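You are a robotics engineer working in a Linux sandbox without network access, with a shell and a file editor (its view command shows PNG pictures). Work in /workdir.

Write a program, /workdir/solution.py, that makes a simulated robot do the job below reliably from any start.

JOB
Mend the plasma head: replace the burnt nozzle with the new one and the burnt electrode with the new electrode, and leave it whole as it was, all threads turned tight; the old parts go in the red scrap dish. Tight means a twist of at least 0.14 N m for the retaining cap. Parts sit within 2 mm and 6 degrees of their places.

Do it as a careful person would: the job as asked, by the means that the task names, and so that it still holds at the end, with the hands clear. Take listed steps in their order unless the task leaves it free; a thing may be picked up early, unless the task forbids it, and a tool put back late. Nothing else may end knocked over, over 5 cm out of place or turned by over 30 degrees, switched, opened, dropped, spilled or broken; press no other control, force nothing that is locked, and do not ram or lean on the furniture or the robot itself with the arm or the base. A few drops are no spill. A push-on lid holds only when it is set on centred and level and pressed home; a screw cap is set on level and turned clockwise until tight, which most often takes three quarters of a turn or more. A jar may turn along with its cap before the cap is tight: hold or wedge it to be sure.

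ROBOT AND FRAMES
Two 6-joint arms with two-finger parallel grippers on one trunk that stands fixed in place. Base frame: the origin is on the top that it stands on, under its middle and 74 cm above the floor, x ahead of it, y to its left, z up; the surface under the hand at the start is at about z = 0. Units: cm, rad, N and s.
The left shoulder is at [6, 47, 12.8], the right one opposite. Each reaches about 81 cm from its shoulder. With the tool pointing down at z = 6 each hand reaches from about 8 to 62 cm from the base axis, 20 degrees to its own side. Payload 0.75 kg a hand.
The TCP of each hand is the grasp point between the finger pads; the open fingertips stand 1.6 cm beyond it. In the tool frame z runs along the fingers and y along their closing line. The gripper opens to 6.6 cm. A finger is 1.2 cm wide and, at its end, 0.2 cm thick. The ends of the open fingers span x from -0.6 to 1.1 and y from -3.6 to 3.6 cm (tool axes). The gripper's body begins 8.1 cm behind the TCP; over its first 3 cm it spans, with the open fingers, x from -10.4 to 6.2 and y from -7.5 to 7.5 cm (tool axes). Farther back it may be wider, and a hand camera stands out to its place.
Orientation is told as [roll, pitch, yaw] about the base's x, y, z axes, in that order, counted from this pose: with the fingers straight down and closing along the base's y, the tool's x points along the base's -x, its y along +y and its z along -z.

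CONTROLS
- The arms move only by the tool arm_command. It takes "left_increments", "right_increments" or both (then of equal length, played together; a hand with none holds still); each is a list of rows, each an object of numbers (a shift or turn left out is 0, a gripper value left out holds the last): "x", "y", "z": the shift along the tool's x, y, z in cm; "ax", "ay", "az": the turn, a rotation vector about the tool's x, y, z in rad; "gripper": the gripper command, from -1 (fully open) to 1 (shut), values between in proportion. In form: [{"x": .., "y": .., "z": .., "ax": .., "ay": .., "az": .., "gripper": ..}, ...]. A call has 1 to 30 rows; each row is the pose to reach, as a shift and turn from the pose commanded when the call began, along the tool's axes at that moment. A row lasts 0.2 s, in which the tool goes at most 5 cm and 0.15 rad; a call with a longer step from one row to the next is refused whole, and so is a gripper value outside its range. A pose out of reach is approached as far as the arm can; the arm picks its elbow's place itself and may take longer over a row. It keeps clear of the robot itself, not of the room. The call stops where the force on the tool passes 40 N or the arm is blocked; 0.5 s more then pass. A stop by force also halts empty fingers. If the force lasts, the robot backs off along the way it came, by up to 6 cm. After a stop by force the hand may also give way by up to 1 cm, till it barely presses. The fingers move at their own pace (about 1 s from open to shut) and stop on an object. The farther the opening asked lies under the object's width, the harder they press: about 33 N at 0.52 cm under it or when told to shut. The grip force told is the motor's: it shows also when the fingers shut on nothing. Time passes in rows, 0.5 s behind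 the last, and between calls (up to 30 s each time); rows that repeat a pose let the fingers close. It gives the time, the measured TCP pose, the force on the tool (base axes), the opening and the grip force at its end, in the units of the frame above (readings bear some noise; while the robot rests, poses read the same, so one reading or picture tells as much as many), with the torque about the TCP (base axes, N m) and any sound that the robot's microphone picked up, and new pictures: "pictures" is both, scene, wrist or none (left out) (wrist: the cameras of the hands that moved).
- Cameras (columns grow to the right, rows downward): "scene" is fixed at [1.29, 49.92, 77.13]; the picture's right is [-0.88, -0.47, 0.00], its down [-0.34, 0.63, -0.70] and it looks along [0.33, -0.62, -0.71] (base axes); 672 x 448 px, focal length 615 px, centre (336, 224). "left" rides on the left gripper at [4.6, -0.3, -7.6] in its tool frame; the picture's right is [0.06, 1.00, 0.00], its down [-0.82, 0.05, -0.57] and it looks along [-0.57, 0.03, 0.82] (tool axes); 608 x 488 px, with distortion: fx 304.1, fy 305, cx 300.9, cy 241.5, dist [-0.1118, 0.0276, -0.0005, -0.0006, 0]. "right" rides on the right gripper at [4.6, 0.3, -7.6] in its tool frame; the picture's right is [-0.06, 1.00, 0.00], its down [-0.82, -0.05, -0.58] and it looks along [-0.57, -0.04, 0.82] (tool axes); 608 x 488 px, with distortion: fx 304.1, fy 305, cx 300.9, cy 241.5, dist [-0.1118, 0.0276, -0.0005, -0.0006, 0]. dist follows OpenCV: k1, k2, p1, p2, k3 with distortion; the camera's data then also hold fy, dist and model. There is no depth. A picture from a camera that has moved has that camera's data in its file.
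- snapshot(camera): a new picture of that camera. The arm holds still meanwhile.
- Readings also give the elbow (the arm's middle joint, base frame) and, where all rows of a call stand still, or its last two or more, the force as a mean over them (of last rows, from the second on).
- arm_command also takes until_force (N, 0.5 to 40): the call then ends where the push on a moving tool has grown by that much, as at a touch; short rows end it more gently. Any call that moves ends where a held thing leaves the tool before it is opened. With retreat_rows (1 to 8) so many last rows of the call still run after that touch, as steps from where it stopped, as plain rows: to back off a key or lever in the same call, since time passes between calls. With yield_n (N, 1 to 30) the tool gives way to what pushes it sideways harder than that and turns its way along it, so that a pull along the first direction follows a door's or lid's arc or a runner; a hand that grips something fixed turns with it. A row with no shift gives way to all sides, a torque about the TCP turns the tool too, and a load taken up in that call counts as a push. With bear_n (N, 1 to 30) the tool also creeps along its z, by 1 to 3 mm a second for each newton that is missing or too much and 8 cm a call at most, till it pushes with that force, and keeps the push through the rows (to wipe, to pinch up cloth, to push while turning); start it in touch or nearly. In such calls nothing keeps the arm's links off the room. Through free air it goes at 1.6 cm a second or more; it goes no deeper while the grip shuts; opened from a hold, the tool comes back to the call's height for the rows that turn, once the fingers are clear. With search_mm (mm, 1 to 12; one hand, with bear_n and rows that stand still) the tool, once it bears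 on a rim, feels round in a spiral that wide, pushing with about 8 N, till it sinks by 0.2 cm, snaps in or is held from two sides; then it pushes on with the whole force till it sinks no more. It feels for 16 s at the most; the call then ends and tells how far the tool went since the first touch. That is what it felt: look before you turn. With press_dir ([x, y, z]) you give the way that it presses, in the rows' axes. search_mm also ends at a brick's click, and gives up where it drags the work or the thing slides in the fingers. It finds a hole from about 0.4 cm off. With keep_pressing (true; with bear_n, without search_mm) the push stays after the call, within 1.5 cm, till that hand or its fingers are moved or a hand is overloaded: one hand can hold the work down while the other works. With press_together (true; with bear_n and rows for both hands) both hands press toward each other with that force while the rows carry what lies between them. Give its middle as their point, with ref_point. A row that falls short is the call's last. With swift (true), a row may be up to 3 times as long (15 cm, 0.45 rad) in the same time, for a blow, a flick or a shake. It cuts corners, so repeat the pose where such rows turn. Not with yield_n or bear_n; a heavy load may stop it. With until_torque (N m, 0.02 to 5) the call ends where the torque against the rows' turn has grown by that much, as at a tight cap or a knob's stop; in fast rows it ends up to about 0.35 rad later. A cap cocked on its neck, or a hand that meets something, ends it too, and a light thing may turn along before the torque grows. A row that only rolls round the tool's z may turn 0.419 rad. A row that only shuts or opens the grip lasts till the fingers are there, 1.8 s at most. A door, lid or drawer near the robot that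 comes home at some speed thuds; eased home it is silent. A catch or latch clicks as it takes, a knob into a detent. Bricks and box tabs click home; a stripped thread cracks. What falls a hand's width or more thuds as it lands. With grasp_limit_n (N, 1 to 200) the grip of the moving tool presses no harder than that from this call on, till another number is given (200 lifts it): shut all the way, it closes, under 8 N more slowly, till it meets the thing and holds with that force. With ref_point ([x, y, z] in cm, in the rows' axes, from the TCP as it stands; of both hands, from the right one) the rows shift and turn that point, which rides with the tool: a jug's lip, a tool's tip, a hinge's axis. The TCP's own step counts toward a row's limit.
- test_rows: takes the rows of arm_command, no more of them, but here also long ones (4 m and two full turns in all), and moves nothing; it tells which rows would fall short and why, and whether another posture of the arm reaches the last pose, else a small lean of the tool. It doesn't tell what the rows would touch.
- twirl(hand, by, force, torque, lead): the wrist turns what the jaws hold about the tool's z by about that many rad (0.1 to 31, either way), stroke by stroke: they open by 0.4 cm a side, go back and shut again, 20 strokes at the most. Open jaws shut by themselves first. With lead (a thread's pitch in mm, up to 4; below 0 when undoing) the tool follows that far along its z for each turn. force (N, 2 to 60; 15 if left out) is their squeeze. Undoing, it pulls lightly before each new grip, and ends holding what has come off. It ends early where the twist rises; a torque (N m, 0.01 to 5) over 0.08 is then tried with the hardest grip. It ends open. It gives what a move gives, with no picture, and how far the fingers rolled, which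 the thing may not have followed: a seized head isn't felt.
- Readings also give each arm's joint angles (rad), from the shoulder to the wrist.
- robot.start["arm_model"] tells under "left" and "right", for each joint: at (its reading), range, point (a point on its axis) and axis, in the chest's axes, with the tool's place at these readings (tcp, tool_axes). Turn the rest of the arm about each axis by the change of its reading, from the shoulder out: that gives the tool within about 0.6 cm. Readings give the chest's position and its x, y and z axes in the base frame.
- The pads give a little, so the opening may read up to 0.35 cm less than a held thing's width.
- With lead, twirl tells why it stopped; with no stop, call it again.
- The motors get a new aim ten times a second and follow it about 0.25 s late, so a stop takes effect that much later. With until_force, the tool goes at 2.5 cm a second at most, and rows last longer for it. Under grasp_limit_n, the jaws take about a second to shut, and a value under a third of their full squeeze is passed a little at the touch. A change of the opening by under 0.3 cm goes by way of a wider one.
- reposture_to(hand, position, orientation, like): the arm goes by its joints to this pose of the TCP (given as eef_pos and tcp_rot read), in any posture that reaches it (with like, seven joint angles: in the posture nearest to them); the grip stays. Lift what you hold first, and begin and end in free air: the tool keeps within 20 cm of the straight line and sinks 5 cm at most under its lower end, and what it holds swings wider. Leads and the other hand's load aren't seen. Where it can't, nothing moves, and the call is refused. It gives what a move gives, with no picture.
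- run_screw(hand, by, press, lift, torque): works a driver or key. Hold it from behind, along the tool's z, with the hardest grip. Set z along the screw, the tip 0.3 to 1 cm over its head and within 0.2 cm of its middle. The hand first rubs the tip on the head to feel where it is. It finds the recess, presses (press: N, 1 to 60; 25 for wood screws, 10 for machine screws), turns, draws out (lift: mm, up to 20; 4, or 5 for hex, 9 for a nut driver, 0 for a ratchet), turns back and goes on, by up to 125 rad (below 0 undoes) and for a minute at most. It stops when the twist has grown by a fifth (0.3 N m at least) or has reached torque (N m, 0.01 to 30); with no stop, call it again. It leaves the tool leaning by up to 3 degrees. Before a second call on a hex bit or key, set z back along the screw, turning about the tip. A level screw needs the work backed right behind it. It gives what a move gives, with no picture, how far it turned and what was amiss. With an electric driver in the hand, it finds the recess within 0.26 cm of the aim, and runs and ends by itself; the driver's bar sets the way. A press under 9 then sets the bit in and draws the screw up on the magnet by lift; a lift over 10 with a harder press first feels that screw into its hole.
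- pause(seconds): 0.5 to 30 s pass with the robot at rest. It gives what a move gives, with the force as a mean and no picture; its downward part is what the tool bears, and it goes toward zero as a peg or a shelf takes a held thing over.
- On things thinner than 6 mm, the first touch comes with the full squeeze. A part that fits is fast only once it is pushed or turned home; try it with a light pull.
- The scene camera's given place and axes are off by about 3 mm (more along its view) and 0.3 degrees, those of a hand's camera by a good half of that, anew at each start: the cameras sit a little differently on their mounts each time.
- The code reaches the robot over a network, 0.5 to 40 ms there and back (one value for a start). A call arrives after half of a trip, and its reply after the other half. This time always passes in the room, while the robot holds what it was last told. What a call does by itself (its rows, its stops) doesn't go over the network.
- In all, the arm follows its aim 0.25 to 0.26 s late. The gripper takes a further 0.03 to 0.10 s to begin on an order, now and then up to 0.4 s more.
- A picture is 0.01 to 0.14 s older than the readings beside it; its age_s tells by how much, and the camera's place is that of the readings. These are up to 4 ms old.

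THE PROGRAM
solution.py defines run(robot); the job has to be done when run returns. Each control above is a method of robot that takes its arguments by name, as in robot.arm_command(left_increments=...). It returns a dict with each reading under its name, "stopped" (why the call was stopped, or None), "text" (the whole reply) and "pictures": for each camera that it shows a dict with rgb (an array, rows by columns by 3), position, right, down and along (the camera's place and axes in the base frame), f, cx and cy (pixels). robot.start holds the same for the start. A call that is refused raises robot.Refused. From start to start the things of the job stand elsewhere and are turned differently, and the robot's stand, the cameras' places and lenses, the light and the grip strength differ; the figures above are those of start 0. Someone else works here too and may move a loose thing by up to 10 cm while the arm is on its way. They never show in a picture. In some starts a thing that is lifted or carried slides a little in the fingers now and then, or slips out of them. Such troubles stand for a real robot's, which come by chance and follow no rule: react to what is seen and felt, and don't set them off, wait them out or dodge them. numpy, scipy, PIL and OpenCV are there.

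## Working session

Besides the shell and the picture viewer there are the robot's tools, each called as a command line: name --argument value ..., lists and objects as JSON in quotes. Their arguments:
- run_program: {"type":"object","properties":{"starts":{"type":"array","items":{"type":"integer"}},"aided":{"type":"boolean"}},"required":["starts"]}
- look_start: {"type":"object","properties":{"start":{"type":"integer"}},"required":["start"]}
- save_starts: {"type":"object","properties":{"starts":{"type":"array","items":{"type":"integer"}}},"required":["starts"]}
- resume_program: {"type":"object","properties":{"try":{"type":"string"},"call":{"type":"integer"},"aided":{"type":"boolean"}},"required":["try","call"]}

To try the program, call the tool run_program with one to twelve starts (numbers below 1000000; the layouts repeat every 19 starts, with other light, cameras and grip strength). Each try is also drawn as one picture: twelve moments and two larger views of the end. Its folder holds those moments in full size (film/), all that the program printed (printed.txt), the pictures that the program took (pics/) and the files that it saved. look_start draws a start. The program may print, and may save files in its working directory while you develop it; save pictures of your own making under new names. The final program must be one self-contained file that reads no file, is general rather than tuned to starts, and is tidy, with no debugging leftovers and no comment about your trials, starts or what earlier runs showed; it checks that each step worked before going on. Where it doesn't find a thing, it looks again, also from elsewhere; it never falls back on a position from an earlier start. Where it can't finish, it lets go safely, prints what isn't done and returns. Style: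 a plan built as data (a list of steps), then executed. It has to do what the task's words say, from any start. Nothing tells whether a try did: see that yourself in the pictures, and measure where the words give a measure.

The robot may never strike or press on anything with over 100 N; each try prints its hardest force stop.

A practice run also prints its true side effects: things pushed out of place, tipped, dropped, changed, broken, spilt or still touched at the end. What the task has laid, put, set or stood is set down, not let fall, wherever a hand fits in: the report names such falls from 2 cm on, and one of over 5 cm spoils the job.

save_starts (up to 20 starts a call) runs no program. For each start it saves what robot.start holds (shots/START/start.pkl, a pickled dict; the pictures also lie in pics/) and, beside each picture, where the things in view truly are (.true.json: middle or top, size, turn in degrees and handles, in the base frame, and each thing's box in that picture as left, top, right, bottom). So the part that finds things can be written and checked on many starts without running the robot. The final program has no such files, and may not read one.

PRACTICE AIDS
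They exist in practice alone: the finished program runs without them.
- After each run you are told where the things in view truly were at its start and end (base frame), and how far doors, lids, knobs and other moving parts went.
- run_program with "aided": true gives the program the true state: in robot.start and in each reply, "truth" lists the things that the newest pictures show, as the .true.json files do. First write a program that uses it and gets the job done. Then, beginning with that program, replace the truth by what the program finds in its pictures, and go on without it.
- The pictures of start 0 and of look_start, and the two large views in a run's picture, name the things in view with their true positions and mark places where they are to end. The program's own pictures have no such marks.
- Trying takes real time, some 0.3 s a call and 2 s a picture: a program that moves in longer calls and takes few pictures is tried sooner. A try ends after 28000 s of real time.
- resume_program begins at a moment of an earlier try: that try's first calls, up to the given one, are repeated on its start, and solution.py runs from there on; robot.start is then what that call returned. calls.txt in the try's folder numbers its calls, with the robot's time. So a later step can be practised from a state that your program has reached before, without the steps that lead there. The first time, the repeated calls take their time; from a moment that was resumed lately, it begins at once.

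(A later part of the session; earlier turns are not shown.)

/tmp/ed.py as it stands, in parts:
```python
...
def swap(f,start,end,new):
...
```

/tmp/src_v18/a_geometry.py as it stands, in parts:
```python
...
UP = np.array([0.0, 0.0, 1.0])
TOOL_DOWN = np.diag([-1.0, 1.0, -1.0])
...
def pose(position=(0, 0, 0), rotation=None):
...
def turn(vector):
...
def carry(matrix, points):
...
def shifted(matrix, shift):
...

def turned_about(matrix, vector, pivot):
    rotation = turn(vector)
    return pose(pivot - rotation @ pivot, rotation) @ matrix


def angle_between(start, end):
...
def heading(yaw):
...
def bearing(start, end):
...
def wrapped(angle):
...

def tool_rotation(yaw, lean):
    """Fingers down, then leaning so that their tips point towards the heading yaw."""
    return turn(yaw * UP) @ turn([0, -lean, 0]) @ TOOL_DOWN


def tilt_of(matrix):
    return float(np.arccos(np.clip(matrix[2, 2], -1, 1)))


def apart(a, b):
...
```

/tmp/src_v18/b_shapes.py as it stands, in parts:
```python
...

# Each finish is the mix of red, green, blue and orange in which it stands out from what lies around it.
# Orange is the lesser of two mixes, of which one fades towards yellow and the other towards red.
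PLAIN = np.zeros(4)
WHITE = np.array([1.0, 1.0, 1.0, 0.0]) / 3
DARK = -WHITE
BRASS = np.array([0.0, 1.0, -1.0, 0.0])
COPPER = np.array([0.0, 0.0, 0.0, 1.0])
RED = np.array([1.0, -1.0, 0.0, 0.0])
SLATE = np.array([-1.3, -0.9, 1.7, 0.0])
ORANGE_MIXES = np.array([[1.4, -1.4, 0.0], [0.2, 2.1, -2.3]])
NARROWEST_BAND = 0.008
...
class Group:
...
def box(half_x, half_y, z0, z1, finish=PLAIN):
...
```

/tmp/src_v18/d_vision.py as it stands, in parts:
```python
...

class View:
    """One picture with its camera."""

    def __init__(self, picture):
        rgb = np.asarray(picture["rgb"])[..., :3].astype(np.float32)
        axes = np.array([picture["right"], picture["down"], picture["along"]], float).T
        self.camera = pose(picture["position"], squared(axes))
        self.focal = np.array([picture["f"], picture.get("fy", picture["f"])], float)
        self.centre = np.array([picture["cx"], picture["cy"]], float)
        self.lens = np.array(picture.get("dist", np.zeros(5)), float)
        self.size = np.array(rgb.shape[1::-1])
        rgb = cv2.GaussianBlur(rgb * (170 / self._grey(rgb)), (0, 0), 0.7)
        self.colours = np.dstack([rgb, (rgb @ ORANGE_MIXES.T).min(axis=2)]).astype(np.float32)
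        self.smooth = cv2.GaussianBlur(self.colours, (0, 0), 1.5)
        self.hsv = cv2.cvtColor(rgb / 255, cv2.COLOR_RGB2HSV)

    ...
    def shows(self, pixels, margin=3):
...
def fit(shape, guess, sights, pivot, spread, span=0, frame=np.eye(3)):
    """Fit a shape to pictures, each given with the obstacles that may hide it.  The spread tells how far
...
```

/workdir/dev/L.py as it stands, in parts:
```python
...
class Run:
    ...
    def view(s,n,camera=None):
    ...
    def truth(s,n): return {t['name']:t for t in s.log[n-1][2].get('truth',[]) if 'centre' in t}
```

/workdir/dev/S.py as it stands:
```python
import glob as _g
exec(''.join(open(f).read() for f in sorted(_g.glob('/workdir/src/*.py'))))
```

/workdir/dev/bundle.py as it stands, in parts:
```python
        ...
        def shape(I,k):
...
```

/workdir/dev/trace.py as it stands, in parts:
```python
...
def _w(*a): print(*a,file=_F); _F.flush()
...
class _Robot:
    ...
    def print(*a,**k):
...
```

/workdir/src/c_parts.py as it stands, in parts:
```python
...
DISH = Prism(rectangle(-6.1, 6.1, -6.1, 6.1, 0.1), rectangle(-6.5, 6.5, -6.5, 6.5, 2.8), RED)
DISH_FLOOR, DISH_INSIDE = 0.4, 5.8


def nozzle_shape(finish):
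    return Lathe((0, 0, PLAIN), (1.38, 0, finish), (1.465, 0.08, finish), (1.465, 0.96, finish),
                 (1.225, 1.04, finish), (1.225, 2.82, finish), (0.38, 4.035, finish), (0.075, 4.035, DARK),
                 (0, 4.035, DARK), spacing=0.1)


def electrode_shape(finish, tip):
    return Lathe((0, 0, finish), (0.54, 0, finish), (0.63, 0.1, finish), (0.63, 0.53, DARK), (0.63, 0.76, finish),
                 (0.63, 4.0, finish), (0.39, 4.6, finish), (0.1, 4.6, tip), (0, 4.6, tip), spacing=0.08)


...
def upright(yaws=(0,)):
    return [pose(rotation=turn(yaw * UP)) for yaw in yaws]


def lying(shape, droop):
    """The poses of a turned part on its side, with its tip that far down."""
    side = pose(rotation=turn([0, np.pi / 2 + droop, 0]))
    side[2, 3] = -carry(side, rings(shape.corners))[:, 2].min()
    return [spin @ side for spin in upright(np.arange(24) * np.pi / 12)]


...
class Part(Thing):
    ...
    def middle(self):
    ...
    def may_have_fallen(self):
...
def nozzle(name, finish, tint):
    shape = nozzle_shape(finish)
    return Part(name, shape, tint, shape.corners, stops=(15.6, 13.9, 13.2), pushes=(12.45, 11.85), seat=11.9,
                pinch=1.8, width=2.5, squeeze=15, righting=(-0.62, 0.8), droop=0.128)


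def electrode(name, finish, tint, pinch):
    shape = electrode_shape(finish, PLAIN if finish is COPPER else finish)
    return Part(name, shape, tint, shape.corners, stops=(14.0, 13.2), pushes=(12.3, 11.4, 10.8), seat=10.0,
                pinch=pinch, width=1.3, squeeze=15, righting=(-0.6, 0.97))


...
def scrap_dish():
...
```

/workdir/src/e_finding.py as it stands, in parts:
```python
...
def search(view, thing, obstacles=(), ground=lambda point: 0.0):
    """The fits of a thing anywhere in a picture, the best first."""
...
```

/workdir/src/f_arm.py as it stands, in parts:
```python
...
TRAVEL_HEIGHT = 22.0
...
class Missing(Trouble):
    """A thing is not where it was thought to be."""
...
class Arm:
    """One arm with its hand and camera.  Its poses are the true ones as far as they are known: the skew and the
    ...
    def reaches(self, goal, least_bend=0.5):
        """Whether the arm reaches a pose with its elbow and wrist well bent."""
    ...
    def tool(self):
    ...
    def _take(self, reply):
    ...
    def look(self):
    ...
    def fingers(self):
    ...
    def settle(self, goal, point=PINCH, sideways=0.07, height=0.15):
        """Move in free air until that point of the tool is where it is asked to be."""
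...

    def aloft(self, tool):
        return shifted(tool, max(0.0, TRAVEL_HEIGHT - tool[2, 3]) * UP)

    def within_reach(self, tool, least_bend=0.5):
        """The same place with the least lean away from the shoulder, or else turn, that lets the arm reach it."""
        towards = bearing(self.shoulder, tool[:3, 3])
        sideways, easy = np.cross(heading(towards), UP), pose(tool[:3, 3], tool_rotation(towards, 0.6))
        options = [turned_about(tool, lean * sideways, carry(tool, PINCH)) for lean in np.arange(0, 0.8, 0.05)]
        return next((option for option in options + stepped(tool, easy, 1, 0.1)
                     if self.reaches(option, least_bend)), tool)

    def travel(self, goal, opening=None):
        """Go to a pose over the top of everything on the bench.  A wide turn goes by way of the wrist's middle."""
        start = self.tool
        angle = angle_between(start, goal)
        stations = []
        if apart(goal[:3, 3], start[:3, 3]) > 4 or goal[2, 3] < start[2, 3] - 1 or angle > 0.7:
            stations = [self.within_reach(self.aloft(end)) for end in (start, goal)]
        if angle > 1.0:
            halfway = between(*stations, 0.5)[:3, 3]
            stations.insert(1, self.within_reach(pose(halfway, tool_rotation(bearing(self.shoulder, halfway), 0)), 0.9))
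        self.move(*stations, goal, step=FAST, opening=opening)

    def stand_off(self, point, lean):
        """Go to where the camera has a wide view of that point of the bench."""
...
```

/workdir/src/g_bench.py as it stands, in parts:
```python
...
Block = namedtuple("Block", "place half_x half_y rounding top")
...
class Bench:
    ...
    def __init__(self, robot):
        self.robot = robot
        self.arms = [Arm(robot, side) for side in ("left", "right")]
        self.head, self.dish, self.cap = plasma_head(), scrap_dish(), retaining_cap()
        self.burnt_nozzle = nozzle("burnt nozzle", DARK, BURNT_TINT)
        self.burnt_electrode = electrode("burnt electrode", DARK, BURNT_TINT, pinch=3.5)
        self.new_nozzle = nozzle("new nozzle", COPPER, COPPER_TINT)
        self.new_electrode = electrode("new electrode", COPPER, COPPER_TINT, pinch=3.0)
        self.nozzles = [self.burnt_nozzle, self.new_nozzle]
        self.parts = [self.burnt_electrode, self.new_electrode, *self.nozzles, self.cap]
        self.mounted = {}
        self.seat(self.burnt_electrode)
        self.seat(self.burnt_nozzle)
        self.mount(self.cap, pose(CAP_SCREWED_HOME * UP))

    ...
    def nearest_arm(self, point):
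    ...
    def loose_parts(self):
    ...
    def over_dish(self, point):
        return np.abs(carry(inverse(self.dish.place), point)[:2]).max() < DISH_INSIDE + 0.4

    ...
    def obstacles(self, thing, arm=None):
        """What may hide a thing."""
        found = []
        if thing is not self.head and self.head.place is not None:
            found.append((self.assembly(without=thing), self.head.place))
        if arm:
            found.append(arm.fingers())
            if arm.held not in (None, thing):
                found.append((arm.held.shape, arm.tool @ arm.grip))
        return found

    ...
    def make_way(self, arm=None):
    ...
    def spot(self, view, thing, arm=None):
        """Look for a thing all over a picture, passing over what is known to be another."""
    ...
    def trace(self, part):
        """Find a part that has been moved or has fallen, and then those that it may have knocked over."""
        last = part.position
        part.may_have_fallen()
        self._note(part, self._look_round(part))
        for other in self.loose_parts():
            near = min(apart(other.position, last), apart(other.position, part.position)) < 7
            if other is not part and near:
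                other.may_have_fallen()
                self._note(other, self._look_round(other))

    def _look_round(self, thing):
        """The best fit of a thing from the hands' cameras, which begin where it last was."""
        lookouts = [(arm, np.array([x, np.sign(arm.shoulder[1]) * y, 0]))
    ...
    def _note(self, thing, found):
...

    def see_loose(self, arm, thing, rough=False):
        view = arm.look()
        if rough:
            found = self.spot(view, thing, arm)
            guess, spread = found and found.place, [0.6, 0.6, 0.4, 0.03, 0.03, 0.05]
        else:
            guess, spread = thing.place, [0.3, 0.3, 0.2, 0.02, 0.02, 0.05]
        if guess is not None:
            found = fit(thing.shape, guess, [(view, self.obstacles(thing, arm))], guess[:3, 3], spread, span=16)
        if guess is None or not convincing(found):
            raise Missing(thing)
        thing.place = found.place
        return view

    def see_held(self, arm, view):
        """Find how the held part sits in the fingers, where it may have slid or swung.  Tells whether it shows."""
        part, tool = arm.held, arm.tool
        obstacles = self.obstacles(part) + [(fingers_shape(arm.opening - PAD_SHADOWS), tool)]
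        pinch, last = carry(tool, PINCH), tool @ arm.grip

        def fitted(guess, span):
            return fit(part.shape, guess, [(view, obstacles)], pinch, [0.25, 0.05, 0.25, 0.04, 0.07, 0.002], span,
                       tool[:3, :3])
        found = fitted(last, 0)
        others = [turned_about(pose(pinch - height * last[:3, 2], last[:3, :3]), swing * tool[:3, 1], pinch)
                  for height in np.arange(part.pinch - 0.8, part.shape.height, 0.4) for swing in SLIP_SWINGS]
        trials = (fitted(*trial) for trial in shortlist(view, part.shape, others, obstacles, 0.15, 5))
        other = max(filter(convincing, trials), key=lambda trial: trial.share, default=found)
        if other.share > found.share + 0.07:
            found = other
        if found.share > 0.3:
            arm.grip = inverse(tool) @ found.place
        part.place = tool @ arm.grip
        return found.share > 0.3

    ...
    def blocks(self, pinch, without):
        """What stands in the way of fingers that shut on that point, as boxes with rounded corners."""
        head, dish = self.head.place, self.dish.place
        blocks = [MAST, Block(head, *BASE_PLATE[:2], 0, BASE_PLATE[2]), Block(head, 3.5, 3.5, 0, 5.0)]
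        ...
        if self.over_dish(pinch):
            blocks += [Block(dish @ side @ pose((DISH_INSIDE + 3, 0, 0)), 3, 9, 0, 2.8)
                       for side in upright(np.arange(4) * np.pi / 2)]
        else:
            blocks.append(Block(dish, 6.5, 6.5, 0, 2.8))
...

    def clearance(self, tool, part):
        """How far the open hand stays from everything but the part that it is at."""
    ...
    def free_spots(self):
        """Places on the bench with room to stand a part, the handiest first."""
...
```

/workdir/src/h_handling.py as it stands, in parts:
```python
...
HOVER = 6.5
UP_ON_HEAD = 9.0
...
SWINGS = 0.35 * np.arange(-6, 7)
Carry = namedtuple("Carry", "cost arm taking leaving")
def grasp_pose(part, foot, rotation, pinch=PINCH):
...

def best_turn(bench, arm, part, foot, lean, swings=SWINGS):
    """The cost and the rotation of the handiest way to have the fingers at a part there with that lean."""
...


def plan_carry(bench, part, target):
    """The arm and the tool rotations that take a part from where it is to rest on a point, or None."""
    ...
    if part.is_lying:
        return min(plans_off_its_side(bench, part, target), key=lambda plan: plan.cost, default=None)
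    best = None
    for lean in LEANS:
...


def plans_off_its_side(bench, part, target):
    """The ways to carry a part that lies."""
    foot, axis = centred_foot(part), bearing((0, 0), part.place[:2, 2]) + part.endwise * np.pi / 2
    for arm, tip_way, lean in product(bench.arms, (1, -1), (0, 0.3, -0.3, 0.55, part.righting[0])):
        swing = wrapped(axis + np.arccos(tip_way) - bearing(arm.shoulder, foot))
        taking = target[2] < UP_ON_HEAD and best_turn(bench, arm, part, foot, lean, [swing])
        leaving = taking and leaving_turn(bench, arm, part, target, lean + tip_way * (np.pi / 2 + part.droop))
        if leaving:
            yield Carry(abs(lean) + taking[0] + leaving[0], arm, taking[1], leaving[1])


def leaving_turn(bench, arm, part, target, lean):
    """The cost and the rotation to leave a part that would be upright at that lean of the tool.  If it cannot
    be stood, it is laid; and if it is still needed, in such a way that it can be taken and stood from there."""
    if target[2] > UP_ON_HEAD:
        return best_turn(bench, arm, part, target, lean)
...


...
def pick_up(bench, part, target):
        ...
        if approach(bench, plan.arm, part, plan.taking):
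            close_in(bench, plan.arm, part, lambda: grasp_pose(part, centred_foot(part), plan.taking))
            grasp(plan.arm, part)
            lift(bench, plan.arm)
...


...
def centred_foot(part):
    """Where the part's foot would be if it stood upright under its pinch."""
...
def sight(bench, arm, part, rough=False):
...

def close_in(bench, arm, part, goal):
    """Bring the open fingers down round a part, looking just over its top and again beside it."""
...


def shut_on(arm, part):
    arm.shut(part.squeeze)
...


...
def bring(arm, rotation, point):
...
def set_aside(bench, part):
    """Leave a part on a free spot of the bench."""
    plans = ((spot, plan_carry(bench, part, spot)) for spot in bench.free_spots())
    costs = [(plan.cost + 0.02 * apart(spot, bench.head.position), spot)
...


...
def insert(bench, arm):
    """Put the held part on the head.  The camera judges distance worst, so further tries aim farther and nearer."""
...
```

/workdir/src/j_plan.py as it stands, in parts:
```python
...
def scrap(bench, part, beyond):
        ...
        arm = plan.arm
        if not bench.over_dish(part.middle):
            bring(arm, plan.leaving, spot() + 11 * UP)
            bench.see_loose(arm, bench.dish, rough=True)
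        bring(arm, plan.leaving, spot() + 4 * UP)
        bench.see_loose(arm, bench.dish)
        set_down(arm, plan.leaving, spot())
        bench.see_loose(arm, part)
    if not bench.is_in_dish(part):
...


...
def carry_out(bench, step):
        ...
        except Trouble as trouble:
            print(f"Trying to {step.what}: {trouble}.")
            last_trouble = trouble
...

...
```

```bash
cd /workdir && for s in 61 62 64; do echo "--- $s"; sed -n '/DROPPED/,$p' runs/029_start$s/trace.txt | grep -v "move<travel\|release<\|move<withdraw" | grep -B3 -m2 "not where" | cut -c1-170; done; sed -n '/^103 snap/,$p' runs/029_start71/trace.txt | head -14 | cut -c1-170; python3 dev/pics.py a 029_start71:100 029_start61:82 029_start62:94 029_start64:90
```

```text
--- 61
114 snapshot left 
      spot burnt nozzle 0.45/88 middle [35.05 32.03  1.81] axis [-0.12 -0.99 -0.13] TRUE ([35.0, 31.9, 1.7], 96, 15.0) 1.8s
      fit see_loose<sight<approach 0.45/87 at [35.28 34.02  2.06] tilt 97.0 moved [-0.    0.01 -0.  ]
>> Trying to drop burnt nozzle: the burnt nozzle is not where it was.
--
150 snapshot left 
      spot burnt nozzle 0.45/88 middle [35.03 32.01  1.79] axis [-0.12 -0.99 -0.13] TRUE ([35.0, 31.9, 1.7], 96, 15.0) 1.5s
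      fit see_loose<sight<approach 0.45/87 at [35.26 34.    2.04] tilt 97.0 moved [-0.    0.01  0.  ]
>> Trying to drop burnt nozzle: the burnt nozzle is not where it was.
--- 62
   STATE burnt nozzle fumbles 0 lying True in dish frame [ 2.17 -3.59  2.04] axis [-0.18 -0.97 -0.14]
126 snapshot left 
      spot burnt nozzle none TRUE ([28.9, 23.5, 1.7], 97, 24.0) 0.0s
>> Trying to drop burnt nozzle: the burnt nozzle is not where it was.
--
   STATE burnt nozzle fumbles 0 lying True in dish frame [22.33 -5.43  1.64] axis [-0.84 -0.52 -0.14]
162 snapshot left 
      spot burnt nozzle none TRUE ([28.9, 23.5, 1.7], 97, 24.0) 0.0s
>> Trying to drop burnt nozzle: the burnt nozzle is not where it was.
--- 64
   STATE burnt nozzle fumbles 0 lying False in dish frame [-2.53 -4.81  2.66] axis [-0.   -0.02  1.  ]
122 snapshot left 
      spot burnt nozzle none TRUE ([21.4, 22.9, 2.4], 0, -98.0) 0.1s
>> Trying to drop burnt nozzle: the burnt nozzle is not where it was.
--
   STATE burnt nozzle fumbles 0 lying False in dish frame [-2.66 -4.66  2.59] axis [-0.   -0.02  1.  ]
158 snapshot left 
      spot burnt nozzle none TRUE ([21.4, 22.9, 2.4], 0, -98.0) 0.1s
>> Trying to drop burnt nozzle: the burnt nozzle is not where it was.
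103 snapshot scene bn[31.9,45.2,24.9]/1
== drop burnt nozzle
   STATE burnt nozzle fumbles 0 lying False in dish frame [ 0.46 -2.32  2.4 ] axis [-0. -0.  1.]
104 t163 l n16 move<travel<bring<scrap [28.25 25.52  7.5 ] F [1.6, -0.4, 4.0] Tz 0.02 w 2.48
105 snapshot left bn[28.0,25.7,6.6]/0
      fit see_loose<scrap<_drop 0.46/34 at [25.15 27.67 -0.08] tilt 0.1 moved [-0.78 -0.1  -0.04]
>> Trying to drop burnt nozzle: the scrap dish is not where it was.
106 t165 l n4 move<withdraw<recover<carry_out [28.24 25.54 11.44] F [1.1, 0.0, -7.1] Tz 0.04 w 2.48
107 t168 l n14 move<travel<go_home<make_way [32.01 44.95 25.86] F [-7.0, -0.6, -7.1] Tz 0.06 w 2.48
108 snapshot scene bn[31.7,45.1,24.9]/1
== drop burnt nozzle
   STATE burnt nozzle fumbles 0 lying False in dish frame [ 0.44 -2.35  2.41] axis [-0.   -0.01  1.  ]
109 t173 l n16 move<travel<bring<scrap [28.21 25.51  7.36] F [1.4, -0.6, 4.1] Tz 0.01 w 2.48
110 snapshot left bn[28.0,25.7,6.5]/0
```

View /workdir/view/a.png

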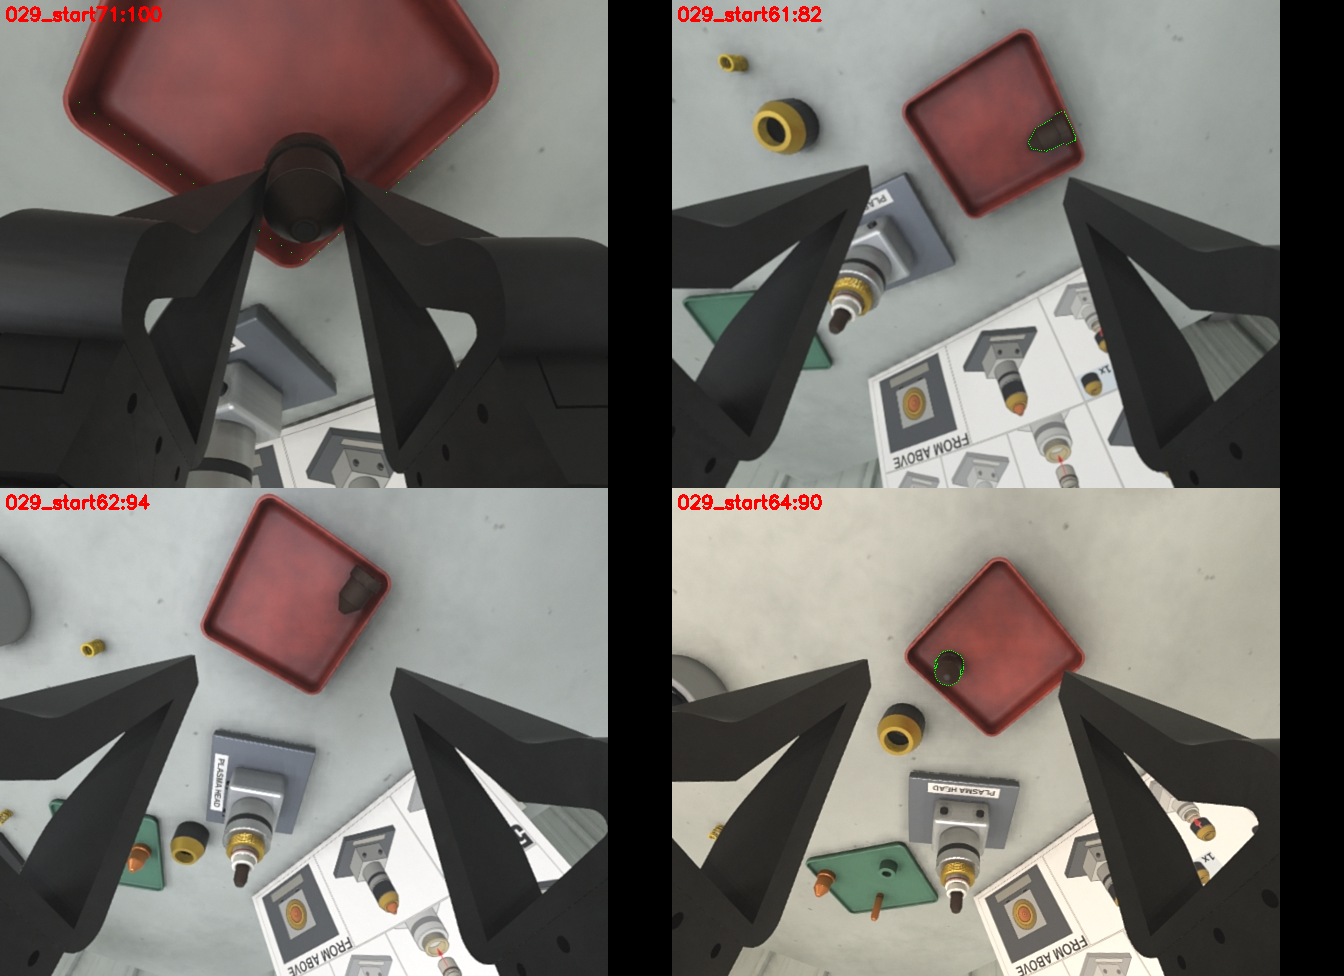

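```bash
cd /workdir && cat > /tmp/e4.py <<'E'
import sys; sys.path.insert(0,'/tmp'); from ed import *
sub('b_shapes.py','''DARK = -WHITE
''','''DARK = -WHITE
SOOT = np.array([-0.9, 0.0, 0.0, 0.0])
''')
sub('g_bench.py','nozzle("burnt nozzle", DARK,','nozzle("burnt nozzle", SOOT,')
sub('g_bench.py','electrode("burnt electrode", DARK,','electrode("burnt electrode", SOOT,')
sub('c_parts.py','DISH_FLOOR, DISH_INSIDE = 0.4, 5.8','DISH_FLOOR, DISH_INSIDE = 0.4, 6.1')
sub('c_parts.py','''def lying(shape, droop):''','''DISH_SIDES = upright(np.arange(4) * np.pi / 2)
DISH_WALLS = Group(*((box(0.35, 6.5, 0, 2.8), side @ pose((6.3, 0, 0))) for side in DISH_SIDES))


def lying(shape, droop):''')
sub('c_parts.py','''    return [pose(rotation=turn(yaw * UP)) for yaw in yaws]


DISH''','''    return [pose(rotation=turn(yaw * UP)) for yaw in yaws]


DISH''')
sub('g_bench.py','''            blocks += [Block(dish @ side @ pose((DISH_INSIDE + 3, 0, 0)), 3, 9, 0, 2.8)
                       for side in upright(np.arange(4) * np.pi / 2)]
''','''            blocks += [Block(dish @ side @ pose((DISH_INSIDE + 3, 0, 0)), 3, 9, 0, 2.8) for side in DISH_SIDES]
''')
sub('g_bench.py','< DISH_INSIDE + 0.4','< DISH_INSIDE')
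sub('g_bench.py','''        if arm:
            found.append(arm.fingers())''','''        if thing in self.parts and thing.was_dropped:
            found.append((DISH_WALLS, self.dish.place))
        if arm:
            found.append(arm.fingers())''')
sub('c_parts.py','''(0.38, 4.035, finish), (0.075, 4.035, DARK),
                 (0, 4.035, DARK), spacing=0.1)''','''(0.38, 4.035, finish), (0.075, 4.035, shade),
                 (0, 4.035, shade), spacing=0.1)''')
sub('c_parts.py','def nozzle_shape(finish):','def nozzle_shape(finish, shade):')
sub('c_parts.py','def electrode_shape(finish, tip):','def electrode_shape(finish, shade, tip):')
sub('c_parts.py','(0.63, 0.53, DARK)','(0.63, 0.53, shade)')
sub('c_parts.py','shape = nozzle_shape(finish)','shape = nozzle_shape(finish, DARK if finish is COPPER else finish)')
sub('c_parts.py','shape = electrode_shape(finish, PLAIN if finish is COPPER else finish)','shape = electrode_shape(finish, *((DARK, PLAIN) if finish is COPPER else (finish, finish)))')
E
python3 /tmp/e4.py; cat > dev/t.py <<'E'
import sys; sys.path.insert(0,'/workdir/dev')
from L import *
import time
def view_of(r,n):
    # rebuild the camera from readings, mount and no skew (good enough), or from a logged fit
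    f=[f for f in r.fits if f[0]==n]
    if f: return r.view(n,f[0][4])
    class F: start=r.start
    side=r.log[n-1][1]['camera']; a=S.Arm(F,side); a._take([o for nm,k,o in r.log[:n] if nm!='snapshot'][-1])
    return r.view(n,a.tool@a.mount)
for run,ns in (('028_start61',(80,82)),('029_start71',(88,90,94)),('029_start61',(82,84,86,88,114)),('029_start62',(94,100,102,126)),('029_start64',(90,92,94,122))):
    r=Run(run)
    for n in ns:
        v=view_of(r,n); T=r.truth(n)
        part=S.nozzle('bn',S.SOOT,S.BURNT_TINT); part.may_have_fallen()
        d=S.search(v,S.scrap_dish())
        ob=[(S.DISH_WALLS,d[0].place)] if d else []
        t=time.time(); fs=S.search(v,part,ob,lambda p:0.4)
        fs=[x for x in fs if S.apart(x.place[:3,3],T['burnt nozzle']['centre'])<6] if 'burnt nozzle' in T else fs
        print(run,n,'dish',d and ('%.2f/%d'%(d[0].share,d[0].count),d[0].place[:3,3]),*[('%.2f/%d'%(x.share,x.count),S.carry(x.place,2*S.UP),x.place[:3,2]) for x in fs[:1]],T.get('burnt nozzle',{}).get('centre'),'%.1f'%(time.time()-t))
E
python3 dev/t.py | sed 's/array//g';  python3 dev/pics.py a 029_start62:126 029_start64:122
```

```text
028_start61 80 dish ('0.91/118', ([31.46, 27.44, -0.05])) ('0.79/107', ([28.98, 31.9 ,  1.75]), ([-0.97, -0.21, -0.13])) [28.9, 31.9, 1.7] 0.9
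028_start61 82 dish ('0.91/115', ([31.52, 27.45, -0.  ])) ('0.82/109', ([29.03, 31.91,  1.78]), ([-0.97, -0.22, -0.13])) [28.9, 31.9, 1.7] 1.0
029_start71 88 dish ('0.92/136', ([25.18, 26.54,  0.16])) ('0.80/121', ([26.64, 25.45,  2.52]), ([0., 0., 1.])) [26.7, 25.4, 2.4] 0.6
029_start71 90 dish ('0.75/75', ([25.35, 26.55, -0.07])) ('0.72/111', ([26.75, 25.49,  2.42]), ([-0., -0.,  1.])) [26.7, 25.4, 2.4] 1.5
029_start71 94 dish ('0.61/59', ([25.33, 26.61, -0.15])) ('0.64/96', ([26.73, 25.55,  2.35]), ([-0., -0.,  1.])) [26.7, 25.4, 2.4] 1.9
029_start61 82 dish ('0.89/132', ([31.77, 28.25, -0.03])) ('0.73/92', ([34.94, 32.18,  1.99]), ([-0.13, -0.98, -0.12])) [35.0, 31.9, 1.7] 0.8
029_start61 84 dish ('0.90/112', ([31.82, 28.24, -0.03])) ('0.83/120', ([34.95, 31.98,  2.26]), ([-0.1 , -0.99, -0.12])) [35.0, 31.9, 1.7] 0.7
029_start61 86 dish ('0.76/113', ([31.74, 28.29, -0.04])) ('0.72/113', ([34.95, 32.09,  1.86]), ([-0.11, -0.99, -0.12])) [35.0, 31.9, 1.7] 0.9
029_start61 88 dish ('0.53/85', ([32.2 , 27.14, -0.46])) ('0.61/87', ([35.01, 30.66,  2.15]), ([-0.22, -0.97, -0.12])) [35.0, 31.9, 1.7] 0.8
029_start61 114 dish ('0.55/82', ([31.81, 28.25, -0.14])) [35.0, 31.9, 1.7] 1.4
029_start62 94 dish ('0.90/131', ([26.89, 20.19, -0.31])) [28.9, 23.5, 1.7] 0.9
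029_start62 100 dish ('0.92/119', ([25.73, 19.33, -0.02])) ('0.54/83', ([29.39, 23.67,  1.83]), ([ 0.1 , -0.99, -0.13])) [28.9, 23.5, 1.7] 0.9
029_start62 102 dish ('0.80/119', ([25.86, 19.15,  0.14])) [28.9, 23.5, 1.7] 0.8
029_start62 126 dish ('0.71/60', ([26.46, 19.69, -0.35])) [28.9, 23.5, 1.7] 1.1
029_start64 90 dish ('0.88/130', ([24.45, 27.11,  0.02])) [21.4, 22.9, 2.4] 0.8
029_start64 92 dish ('0.84/124', ([24.52, 27.01,  0.05])) [21.4, 22.9, 2.4] 1.0
029_start64 94 dish ('0.87/74', ([24.31, 27.07, -0.03])) ('0.76/120', ([21.8 , 23.05,  2.46]), ([-0., -0.,  1.])) [21.4, 22.9, 2.4] 1.1
029_start64 122 dish ('0.89/72', ([24.99, 27.06, -0.03])) [21.4, 22.9, 2.4] 1.4
```

View /workdir/view/a.png

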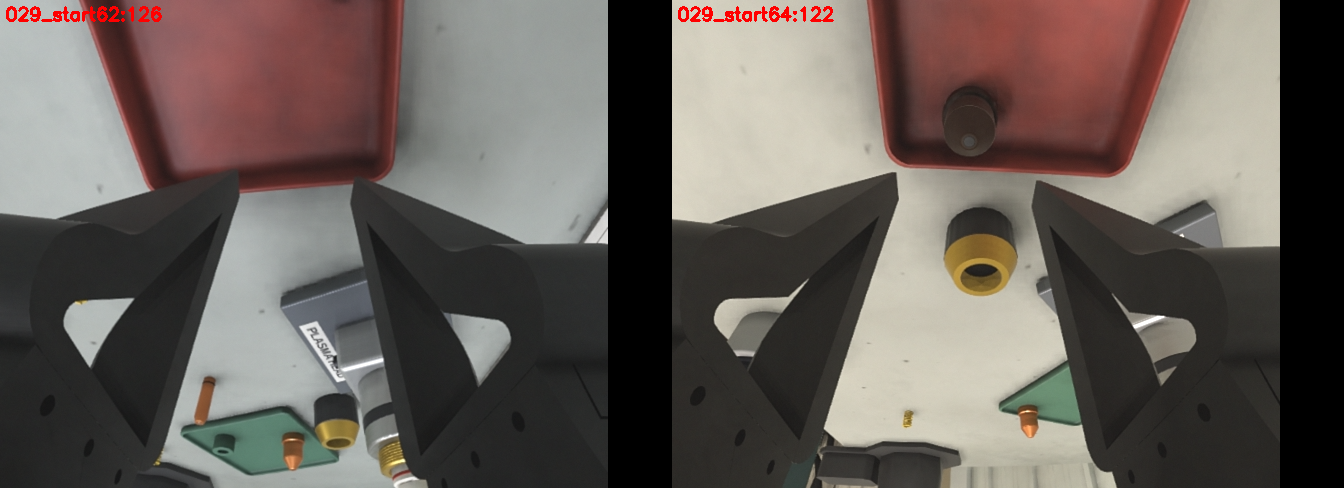

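```bash
cd /workdir && cat > dev/t2.py <<'E'
import sys; sys.path.insert(0,'/workdir/dev')
from L import *
tiles=[]
for run,n,c in (('029_start62',94,(357,102)),('029_start64',90,(277,180)),('029_start64',122,(297,120)),('029_start61',114,(300,120))):
    r=Run(run); v=r.view(n); h=v.hsv
    x0,y0=max(c[0]-80,0),max(c[1]-80,0); sl=np.s_[y0:y0+160,x0:x0+160]
    rgb=v.colours[...,:3][sl]; hs=h[sl]
    m=((hs[...,0]+30)%360<75)&(hs[...,1]>.08)&(hs[...,1]<.42)&(hs[...,2]>.04)&(hs[...,2]<.3)
    row=[np.clip(rgb[...,::-1]*1.8,0,255).astype(np.uint8),cv2.applyColorMap(np.clip(hs[...,1]*300,0,255).astype(np.uint8),cv2.COLORMAP_JET),cv2.applyColorMap(np.clip(hs[...,2]*500,0,255).astype(np.uint8),cv2.COLORMAP_JET),np.dstack([m*255]*3).astype(np.uint8)]
    tiles.append(np.hstack(row))
cv2.imwrite('view/a.png',cv2.resize(np.vstack(tiles),None,fx=1.5,fy=1.5))
E
python3 dev/t2.py
```

```text
(no output)
```

View /workdir/view/a.png

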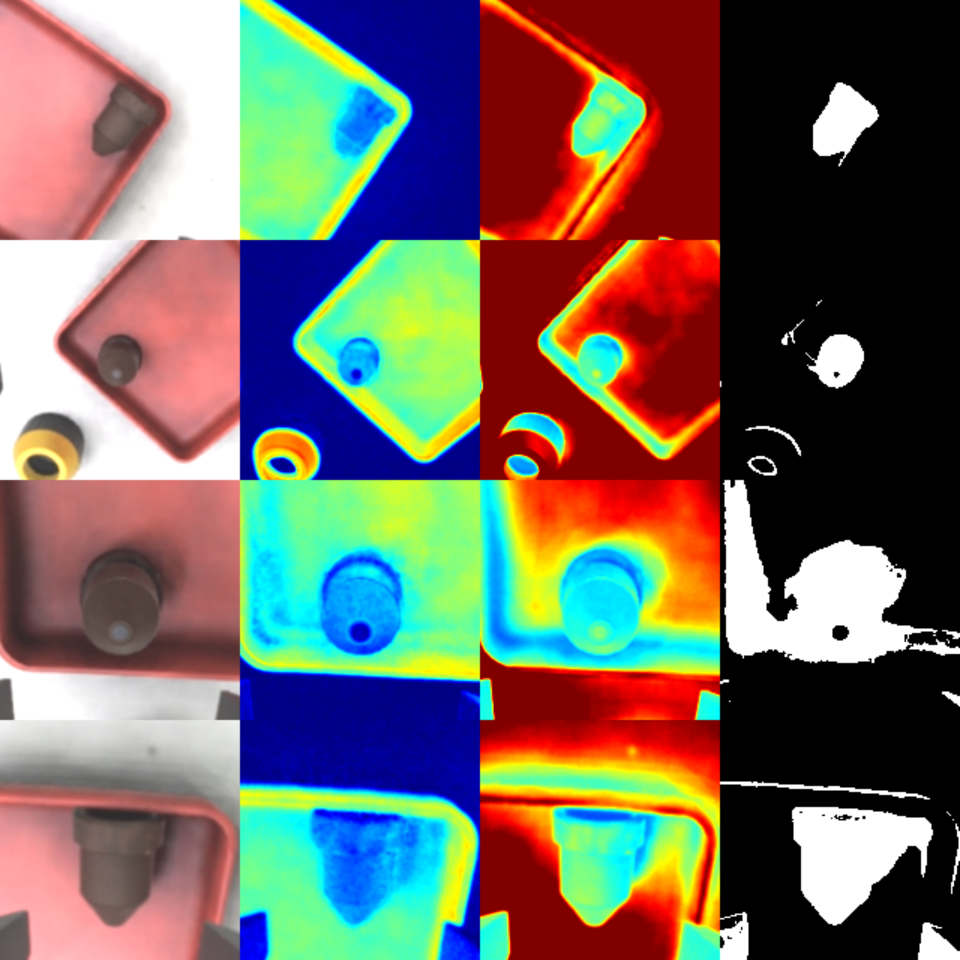

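```bash
cd /workdir && cat > /tmp/e5.py <<'E'
import sys; sys.path.insert(0,'/tmp'); from ed import *
swap('b_shapes.py','# Each finish is the mix','ORANGE_MIXES =','''# Each finish is the mix of red, green, blue, orange and glow in which it stands out from what lies around it.
# Orange is the lesser of two mixes, of which one fades towards yellow and the other towards red.
# Glow is brightness plus redness, which sets soot apart even from the shadows in the dish.
PLAIN = np.zeros(5)
WHITE = np.array([1.0, 1.0, 1.0, 0.0, 0.0]) / 3
DARK = -WHITE
BRASS = np.array([0.0, 1.0, -1.0, 0.0, 0.0])
RED = np.array([1.0, -1.0, 0.0, 0.0, 0.0])
SLATE = np.array([-1.3, -0.9, 1.7, 0.0, 0.0])
COPPER = np.array([0.0, 0.0, 0.0, 1.0, 0.0])
SOOT = np.array([0.0, 0.0, 0.0, 0.0, -0.8])
''')
sub('d_vision.py','''        self.colours = np.dstack([rgb, (rgb @ ORANGE_MIXES.T).min(axis=2)]).astype(np.float32)
''','''        glow = rgb.max(axis=2) + KG * np.maximum(rgb[..., 0] - rgb[..., 1], 0)
        self.colours = np.dstack([rgb, (rgb @ ORANGE_MIXES.T).min(axis=2), glow]).astype(np.float32)
''')
sub('d_vision.py','class View:','KG = 2.5\nclass View:')
E
python3 /tmp/e5.py; sed -i 's/^import time/import time; S.KG=float(sys.argv[1])/; s/,d and (.%.2f\/%d.%(d\[0\].share,d\[0\].count),d\[0\].place\[:3,3\])//' dev/t.py; for k in 2.5 5; do echo KG $k; python3 dev/t.py $k | sed 's/array//g' | cut -c1-130; done
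```

```text
KG 2.5
028_start61 80 dish ('1.00/133', ([28.98, 31.9 ,  1.75]), ([-0.97, -0.21, -0.13])) [28.9, 31.9, 1.7] 0.8
028_start61 82 dish ('0.98/131', ([29.03, 31.91,  1.78]), ([-0.97, -0.21, -0.13])) [28.9, 31.9, 1.7] 0.8
029_start71 88 dish ('0.80/123', ([26.65, 25.44,  2.49]), ([0., 0., 1.])) [26.7, 25.4, 2.4] 0.6
029_start71 90 dish ('0.76/119', ([26.75, 25.5 ,  2.47]), ([-0.,  0.,  1.])) [26.7, 25.4, 2.4] 1.2
029_start71 94 dish ('0.72/108', ([26.73, 25.56,  2.38]), ([-0.,  0.,  1.])) [26.7, 25.4, 2.4] 1.5
029_start61 82 dish ('0.94/122', ([34.89, 32.09,  2.16]), ([-0.1 , -0.99, -0.12])) [35.0, 31.9, 1.7] 0.9
029_start61 84 dish ('0.92/135', ([34.97, 31.97,  2.14]), ([-0.11, -0.99, -0.12])) [35.0, 31.9, 1.7] 1.0
029_start61 86 dish ('0.72/115', ([34.97, 32.03,  1.74]), ([-0.1 , -0.99, -0.12])) [35.0, 31.9, 1.7] 0.9
029_start61 88 dish ('0.72/104', ([35.17, 30.63,  1.93]), ([-0.17, -0.98, -0.12])) [35.0, 31.9, 1.7] 1.1
029_start61 114 dish ('0.46/51', ([35.5 , 32.47,  1.74]), ([ 0.72,  0.68, -0.13])) [35.0, 31.9, 1.7] 1.7
029_start62 94 dish ('0.99/132', ([30.7 , 24.36,  1.76]), ([ 0.06, -0.99, -0.12])) [28.9, 23.5, 1.7] 0.9
029_start62 100 dish ('0.74/111', ([29.38, 23.73,  2.06]), ([ 0.1 , -0.99, -0.12])) [28.9, 23.5, 1.7] 0.9
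029_start62 102 dish ('0.46/63', ([30.03, 22.58,  1.79]), ([-0.74,  0.66, -0.13])) [28.9, 23.5, 1.7] 1.2
029_start62 126 dish [28.9, 23.5, 1.7] 1.4
029_start64 90 dish ('0.69/106', ([21.95, 23.08,  2.42]), ([-0.,  0.,  1.])) [21.4, 22.9, 2.4] 0.9
029_start64 92 dish [21.4, 22.9, 2.4] 1.1
029_start64 94 dish ('0.79/125', ([21.79, 23.05,  2.41]), ([0., 0., 1.])) [21.4, 22.9, 2.4] 1.0
029_start64 122 dish [21.4, 22.9, 2.4] 1.4
KG 5
028_start61 80 dish ('0.99/134', ([28.98, 31.91,  1.72]), ([-0.97, -0.21, -0.13])) [28.9, 31.9, 1.7] 1.0
028_start61 82 dish ('1.00/133', ([29.03, 31.91,  1.75]), ([-0.97, -0.22, -0.13])) [28.9, 31.9, 1.7] 1.1
029_start71 88 dish ('0.80/123', ([26.65, 25.44,  2.49]), ([0., 0., 1.])) [26.7, 25.4, 2.4] 0.7
029_start71 90 dish ('0.76/118', ([26.75, 25.5 ,  2.47]), ([-0.,  0.,  1.])) [26.7, 25.4, 2.4] 1.4
029_start71 94 dish ('0.74/111', ([26.73, 25.57,  2.39]), ([-0.,  0.,  1.])) [26.7, 25.4, 2.4] 1.8
029_start61 82 dish ('0.98/127', ([34.9 , 32.08,  2.16]), ([-0.11, -0.99, -0.12])) [35.0, 31.9, 1.7] 0.8
029_start61 84 dish ('0.95/139', ([34.98, 31.97,  2.11]), ([-0.11, -0.99, -0.12])) [35.0, 31.9, 1.7] 1.0
029_start61 86 dish ('0.73/116', ([34.97, 32.04,  1.76]), ([-0.1 , -0.99, -0.12])) [35.0, 31.9, 1.7] 0.9
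029_start61 88 dish ('0.73/103', ([35.21, 30.63,  1.86]), ([-0.17, -0.98, -0.12])) [35.0, 31.9, 1.7] 1.0
029_start61 114 dish ('0.51/86', ([35.05, 32.05,  1.83]), ([-0.11, -0.99, -0.13])) [35.0, 31.9, 1.7] 1.7
029_start62 94 dish ('1.00/134', ([30.7 , 24.35,  1.81]), ([ 0.06, -0.99, -0.13])) [28.9, 23.5, 1.7] 0.8
029_start62 100 dish ('0.75/113', ([29.38, 23.74,  2.08]), ([ 0.11, -0.99, -0.12])) [28.9, 23.5, 1.7] 0.9
029_start62 102 dish ('0.51/69', ([30.05, 22.55,  1.77]), ([-0.75,  0.65, -0.13])) [28.9, 23.5, 1.7] 1.0
029_start62 126 dish [28.9, 23.5, 1.7] 1.3
029_start64 90 dish ('0.71/110', ([21.95, 23.08,  2.4 ]), ([-0.,  0.,  1.])) [21.4, 22.9, 2.4] 0.8
029_start64 92 dish ('0.47/56', ([21.74, 22.96,  1.73]), ([ 0.08,  0.99, -0.13])) [21.4, 22.9, 2.4] 1.2
029_start64 94 dish ('0.76/120', ([21.78, 23.04,  2.4 ]), ([0., 0., 1.])) [21.4, 22.9, 2.4] 1.0
029_start64 122 dish [21.4, 22.9, 2.4] 1.4
```

```bash
cd /workdir && cat > /tmp/e6.py <<'E'
import sys; sys.path.insert(0,'/tmp'); from ed import *
sub('d_vision.py','KG = 2.5\n','')
sub('d_vision.py','KG *','4 *')
swap('a_geometry.py','def tool_rotation','def tilt_of','''def tool_rotation(yaw, lean, roll=0.0):
    """Fingers down, then leaning so that their tips point towards the heading yaw, then rolled about that heading."""
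    return turn(yaw * UP) @ turn([roll, 0, 0]) @ turn([0, -lean, 0]) @ TOOL_DOWN


''')
swap('g_bench.py','    def see_loose(','    def see_held(','''    def see_loose(self, arm, thing, rough=False):
        """Take a picture and fit a thing in it where it last was, and if that is rough also wherever it shows."""
        view = arm.look()
        spotted = self.spot(view, thing, arm) if rough else None
        spread = [0.6, 0.6, 0.4, 0.03, 0.03, 0.05] if rough else [0.3, 0.3, 0.2, 0.02, 0.02, 0.05]
        fits = [fit(thing.shape, guess.place, [(view, self.obstacles(thing, arm))], guess.place[:3, 3], spread, 16)
                for guess in (spotted, thing) if guess]
        found = max(filter(convincing, fits), key=lambda trial: trial.merit, default=None)
        if found is None:
            raise Missing(thing)
        thing.place = found.place

''')
sub('g_bench.py','''        self._note(part, self._look_round(part))
        for other in self.loose_parts():
''','''        self._note(part, self._look_round(part))
        if apart(part.position, self.dish.position) < 13:
            arm = self.nearest_arm(self.dish.position)
            self.make_way(arm)
            arm.stand_off((self.dish.position + part.position) / 2, -0.1)
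            self.see_loose(arm, self.dish, rough=True)
            self.see_loose(arm, part, rough=True)
        for other in self.loose_parts():
''')
sub('g_bench.py','''"""Find a part that has been moved or has fallen, and then those that it may have knocked over."""''','''"""Find a part that has been moved or has fallen, and then what it may have pushed or knocked over."""''')
swap('h_handling.py','def best_turn(','def plan_carry','''def eased(bench, part, tool):
    """For a part that lies near something, the grasp moved aside as far as the open fingers allow."""
    if not part.is_lying or bench.clearance(tool, part) > 0.3:
        return tool
    options = [shifted(tool, shift * tool[:3, 1] * [1, 1, 0]) for shift in (0, 0.3, -0.3, 0.55, -0.55, 0.8, -0.8)]
    return max(options, key=lambda option: min(bench.clearance(option, part), 0.1))


def best_turn(bench, arm, part, foot, lean, swings=SWINGS, roll=0.0):
    """The cost and the rotation of the handiest way to have the fingers at a part there with that lean."""
    options = []
    rise = part.stops[0] - foot[2] if foot[2] > UP_ON_HEAD else HOVER
    for swing in swings:
        centred = grasp_pose(part, foot, tool_rotation(bearing(arm.shoulder, foot) + swing, lean, roll))
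        tool = eased(bench, part, centred)
        room = bench.clearance(tool, part)
        if room > 0:
            room -= apart(tool[:3, 3], centred[:3, 3])
            options.append((0.15 * abs(swing) + 0.3 * max(0, 2.5 - room) + 2 * max(0, 0.5 - room), swing, tool))
    for cost, _, tool in sorted(options, key=lambda option: option[:2]):
        high = shifted(tool, rise * UP)
        if arm.reaches(high) and arm.reaches(tool):
            return cost + (0 if arm.reaches(high, least_bend=0.8) else 0.25), tool[:3, :3]
    return None


''')
swap('h_handling.py','def plans_off_its_side','def leaving_turn','''def plans_off_its_side(bench, part, target):
    """The ways to carry a part that lies.  Rolled about the part, the hand gets a finger in closer to a wall."""
    foot, axis = centred_foot(part), bearing((0, 0), part.place[:2, 2]) + part.endwise * np.pi / 2
    rolls = np.array([0] if part.endwise else [0, 1, -1]) * min(0.3 * part.shape.radius, 0.45)
    for arm, tip_way, lean in product(bench.arms, (1, -1), (0, 0.3, -0.3, 0.55, part.righting[0])):
        leaving = target[2] < UP_ON_HEAD and leaving_turn(bench, arm, part, target,
                                                          lean + tip_way * (np.pi / 2 + part.droop))
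        swing = wrapped(axis + np.arccos(tip_way) - bearing(arm.shoulder, foot))
        for roll in rolls if leaving else ():
            taking = best_turn(bench, arm, part, foot, lean, [swing], roll)
            if taking:
                yield Carry(abs(lean) + 2 * abs(roll) + taking[0] + leaving[0], arm, taking[1], leaving[1])


''')
sub('h_handling.py','''            close_in(bench, plan.arm, part, lambda: grasp_pose(part, centred_foot(part), plan.taking))
''','''            close_in(bench, plan.arm, part, plan.taking)
''')
swap('h_handling.py','def close_in','def shut_on','''def close_in(bench, arm, part, rotation):
    """Bring the open fingers down round a part, looking just over its top and again beside it."""
    def goal():
        return eased(bench, part, grasp_pose(part, centred_foot(part), rotation))
    over = shifted(goal(), (part.shape.height - part.pinch + 1.0) * UP)
    arm.settle(arm.within_reach(over), sideways=0.25, height=0.4)
    sight(bench, arm, part)
    arm.settle(shifted(goal(), 0.5 * UP), sideways=0.12, height=0.25)
    sight(bench, arm, part)
    arm.settle(goal())


''')
sub('j_plan.py','''        if not bench.over_dish(part.middle):
            bring(arm, plan.leaving, spot() + 11 * UP)
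            bench.see_loose(arm, bench.dish, rough=True)
        bring(arm, plan.leaving, spot() + 4 * UP)
        bench.see_loose(arm, bench.dish)
''','''        if not bench.over_dish(part.middle):
            bring(arm, plan.leaving, spot() + 11 * UP)
            bench.see_loose(arm, bench.dish, rough=True)
            bring(arm, plan.leaving, spot() + 4 * UP)
            bench.see_loose(arm, bench.dish)
        bring(arm, plan.leaving, spot() + 3 * UP)
''')
E
python3 /tmp/e6.py; grep -n "see_loose\|close_in" src/*.py
```

```text
src/g_bench.py:137:            self.see_loose(arm, self.dish, rough=True)
src/g_bench.py:138:            self.see_loose(arm, part, rough=True)
src/g_bench.py:226:    def see_loose(self, arm, thing, rough=False):
src/h_handling.py:125:            close_in(bench, plan.arm, part, plan.taking)
src/h_handling.py:149:        bench.see_loose(arm, part, rough)
src/h_handling.py:154:def close_in(bench, arm, part, rotation):
src/h_handling.py:245:    bench.see_loose(arm, part, rough=True)
src/j_plan.py:44:            bench.see_loose(arm, bench.dish, rough=True)
src/j_plan.py:46:            bench.see_loose(arm, bench.dish)
src/j_plan.py:49:        bench.see_loose(arm, part)
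```

```bash
cd /workdir && cat > /tmp/e7.py <<'E'
import sys; sys.path.insert(0,'/tmp'); from ed import *
swap('h_handling.py','def plans_off_its_side','def leaving_turn','''def plans_off_its_side(bench, part, target):
    """The ways to carry a part that lies.  Rolled about the part, the hand gets a finger in closer to a wall."""
    foot, axis = centred_foot(part), bearing((0, 0), part.place[:2, 2]) + part.endwise * np.pi / 2
    rolls = np.array([0] if part.endwise else [0, 1, -1]) * min(0.3 * part.shape.radius, 0.45)
    for arm, tip_way, lean in product(bench.arms, (1, -1), (0, 0.3, -0.3, 0.55, part.righting[0])):
        swing = wrapped(axis + np.arccos(tip_way) - bearing(arm.shoulder, foot))
        takings = filter(None, (best_turn(bench, arm, part, foot, lean, [swing], roll) for roll in rolls))
        taking = min(takings, key=lambda option: option[0], default=None)
        leaving = taking and leaving_turn(bench, arm, part, target, lean + tip_way * (np.pi / 2 + part.droop))
        if leaving:
            yield Carry(abs(lean) + taking[0] + leaving[0], arm, taking[1], leaving[1])


''')
sub('h_handling.py','''        return min(plans_off_its_side(bench, part, target), key=lambda plan: plan.cost, default=None)
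''','''        plans = plans_off_its_side(bench, part, target) if target[2] < UP_ON_HEAD else ()
        return min(plans, key=lambda plan: plan.cost, default=None)
''')
sub('h_handling.py','''            options.append((0.15 * abs(swing) + 0.3 * max(0, 2.5 - room) + 2 * max(0, 0.5 - room), swing, tool))
''','''            cost = 0.15 * abs(swing) + 2 * abs(roll) + 0.3 * max(0, 2.5 - room) + 2 * max(0, 0.5 - room)
            options.append((cost, swing, tool))
''')
sub('h_handling.py','for spot in bench.free_spots())','for spot in bench.free_spots()[:50])')
sub('j_plan.py','''        if not bench.over_dish(part.middle):
            bring(arm, plan.leaving, spot() + 11 * UP)
            bench.see_loose(arm, bench.dish, rough=True)
            bring(arm, plan.leaving, spot() + 4 * UP)
            bench.see_loose(arm, bench.dish)
        bring(arm, plan.leaving, spot() + 3 * UP)
''','''        bring(arm, plan.leaving, spot() + 11 * UP)
        bench.see_loose(arm, bench.dish, rough=True)
        bring(arm, plan.leaving, spot() + 4 * UP)
        bench.see_loose(arm, bench.dish)
''')
swap('f_arm.py','    def aloft(','    def within_reach','')
swap('f_arm.py','    def travel(','        if angle > 1.0','''    def travel(self, goal, opening=None):
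        """Go to a pose, over the top of everything unless it is near.  A wide turn goes by the wrist's middle."""
        start = self.tool
        angle = angle_between(start, goal)
        if apart(goal[:3, 3], start[:3, 3]) > 4 or angle > 0.7:
            stations = [self.within_reach(raised(end, TRAVEL_HEIGHT)) for end in (start, goal)]
        else:
            stations = [self.within_reach(raised(goal, start[2, 3]))] if goal[2, 3] < start[2, 3] - 1 else []
''')
sub('a_geometry.py','''def turned_about''','''def raised(matrix, least_height):
    return shifted(matrix, max(0.0, least_height - matrix[2, 3]) * UP)


def turned_about''')
E
python3 /tmp/e7.py; grep -n "aloft" src/*.py; sed -i 's/print(f"Trying/print(f"Trying/' src/j_plan.py
cat >> dev/x_dish.py <<'E'
_carry_out=carry_out
def carry_out(bench, step):
    ok=_carry_out(bench,step)
    if not ok: _w('   RESULT FAILED')
    return ok
E
dev/build.sh dev/x_dish.py
```

```text
1951 solution.py
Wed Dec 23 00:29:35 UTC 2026
```

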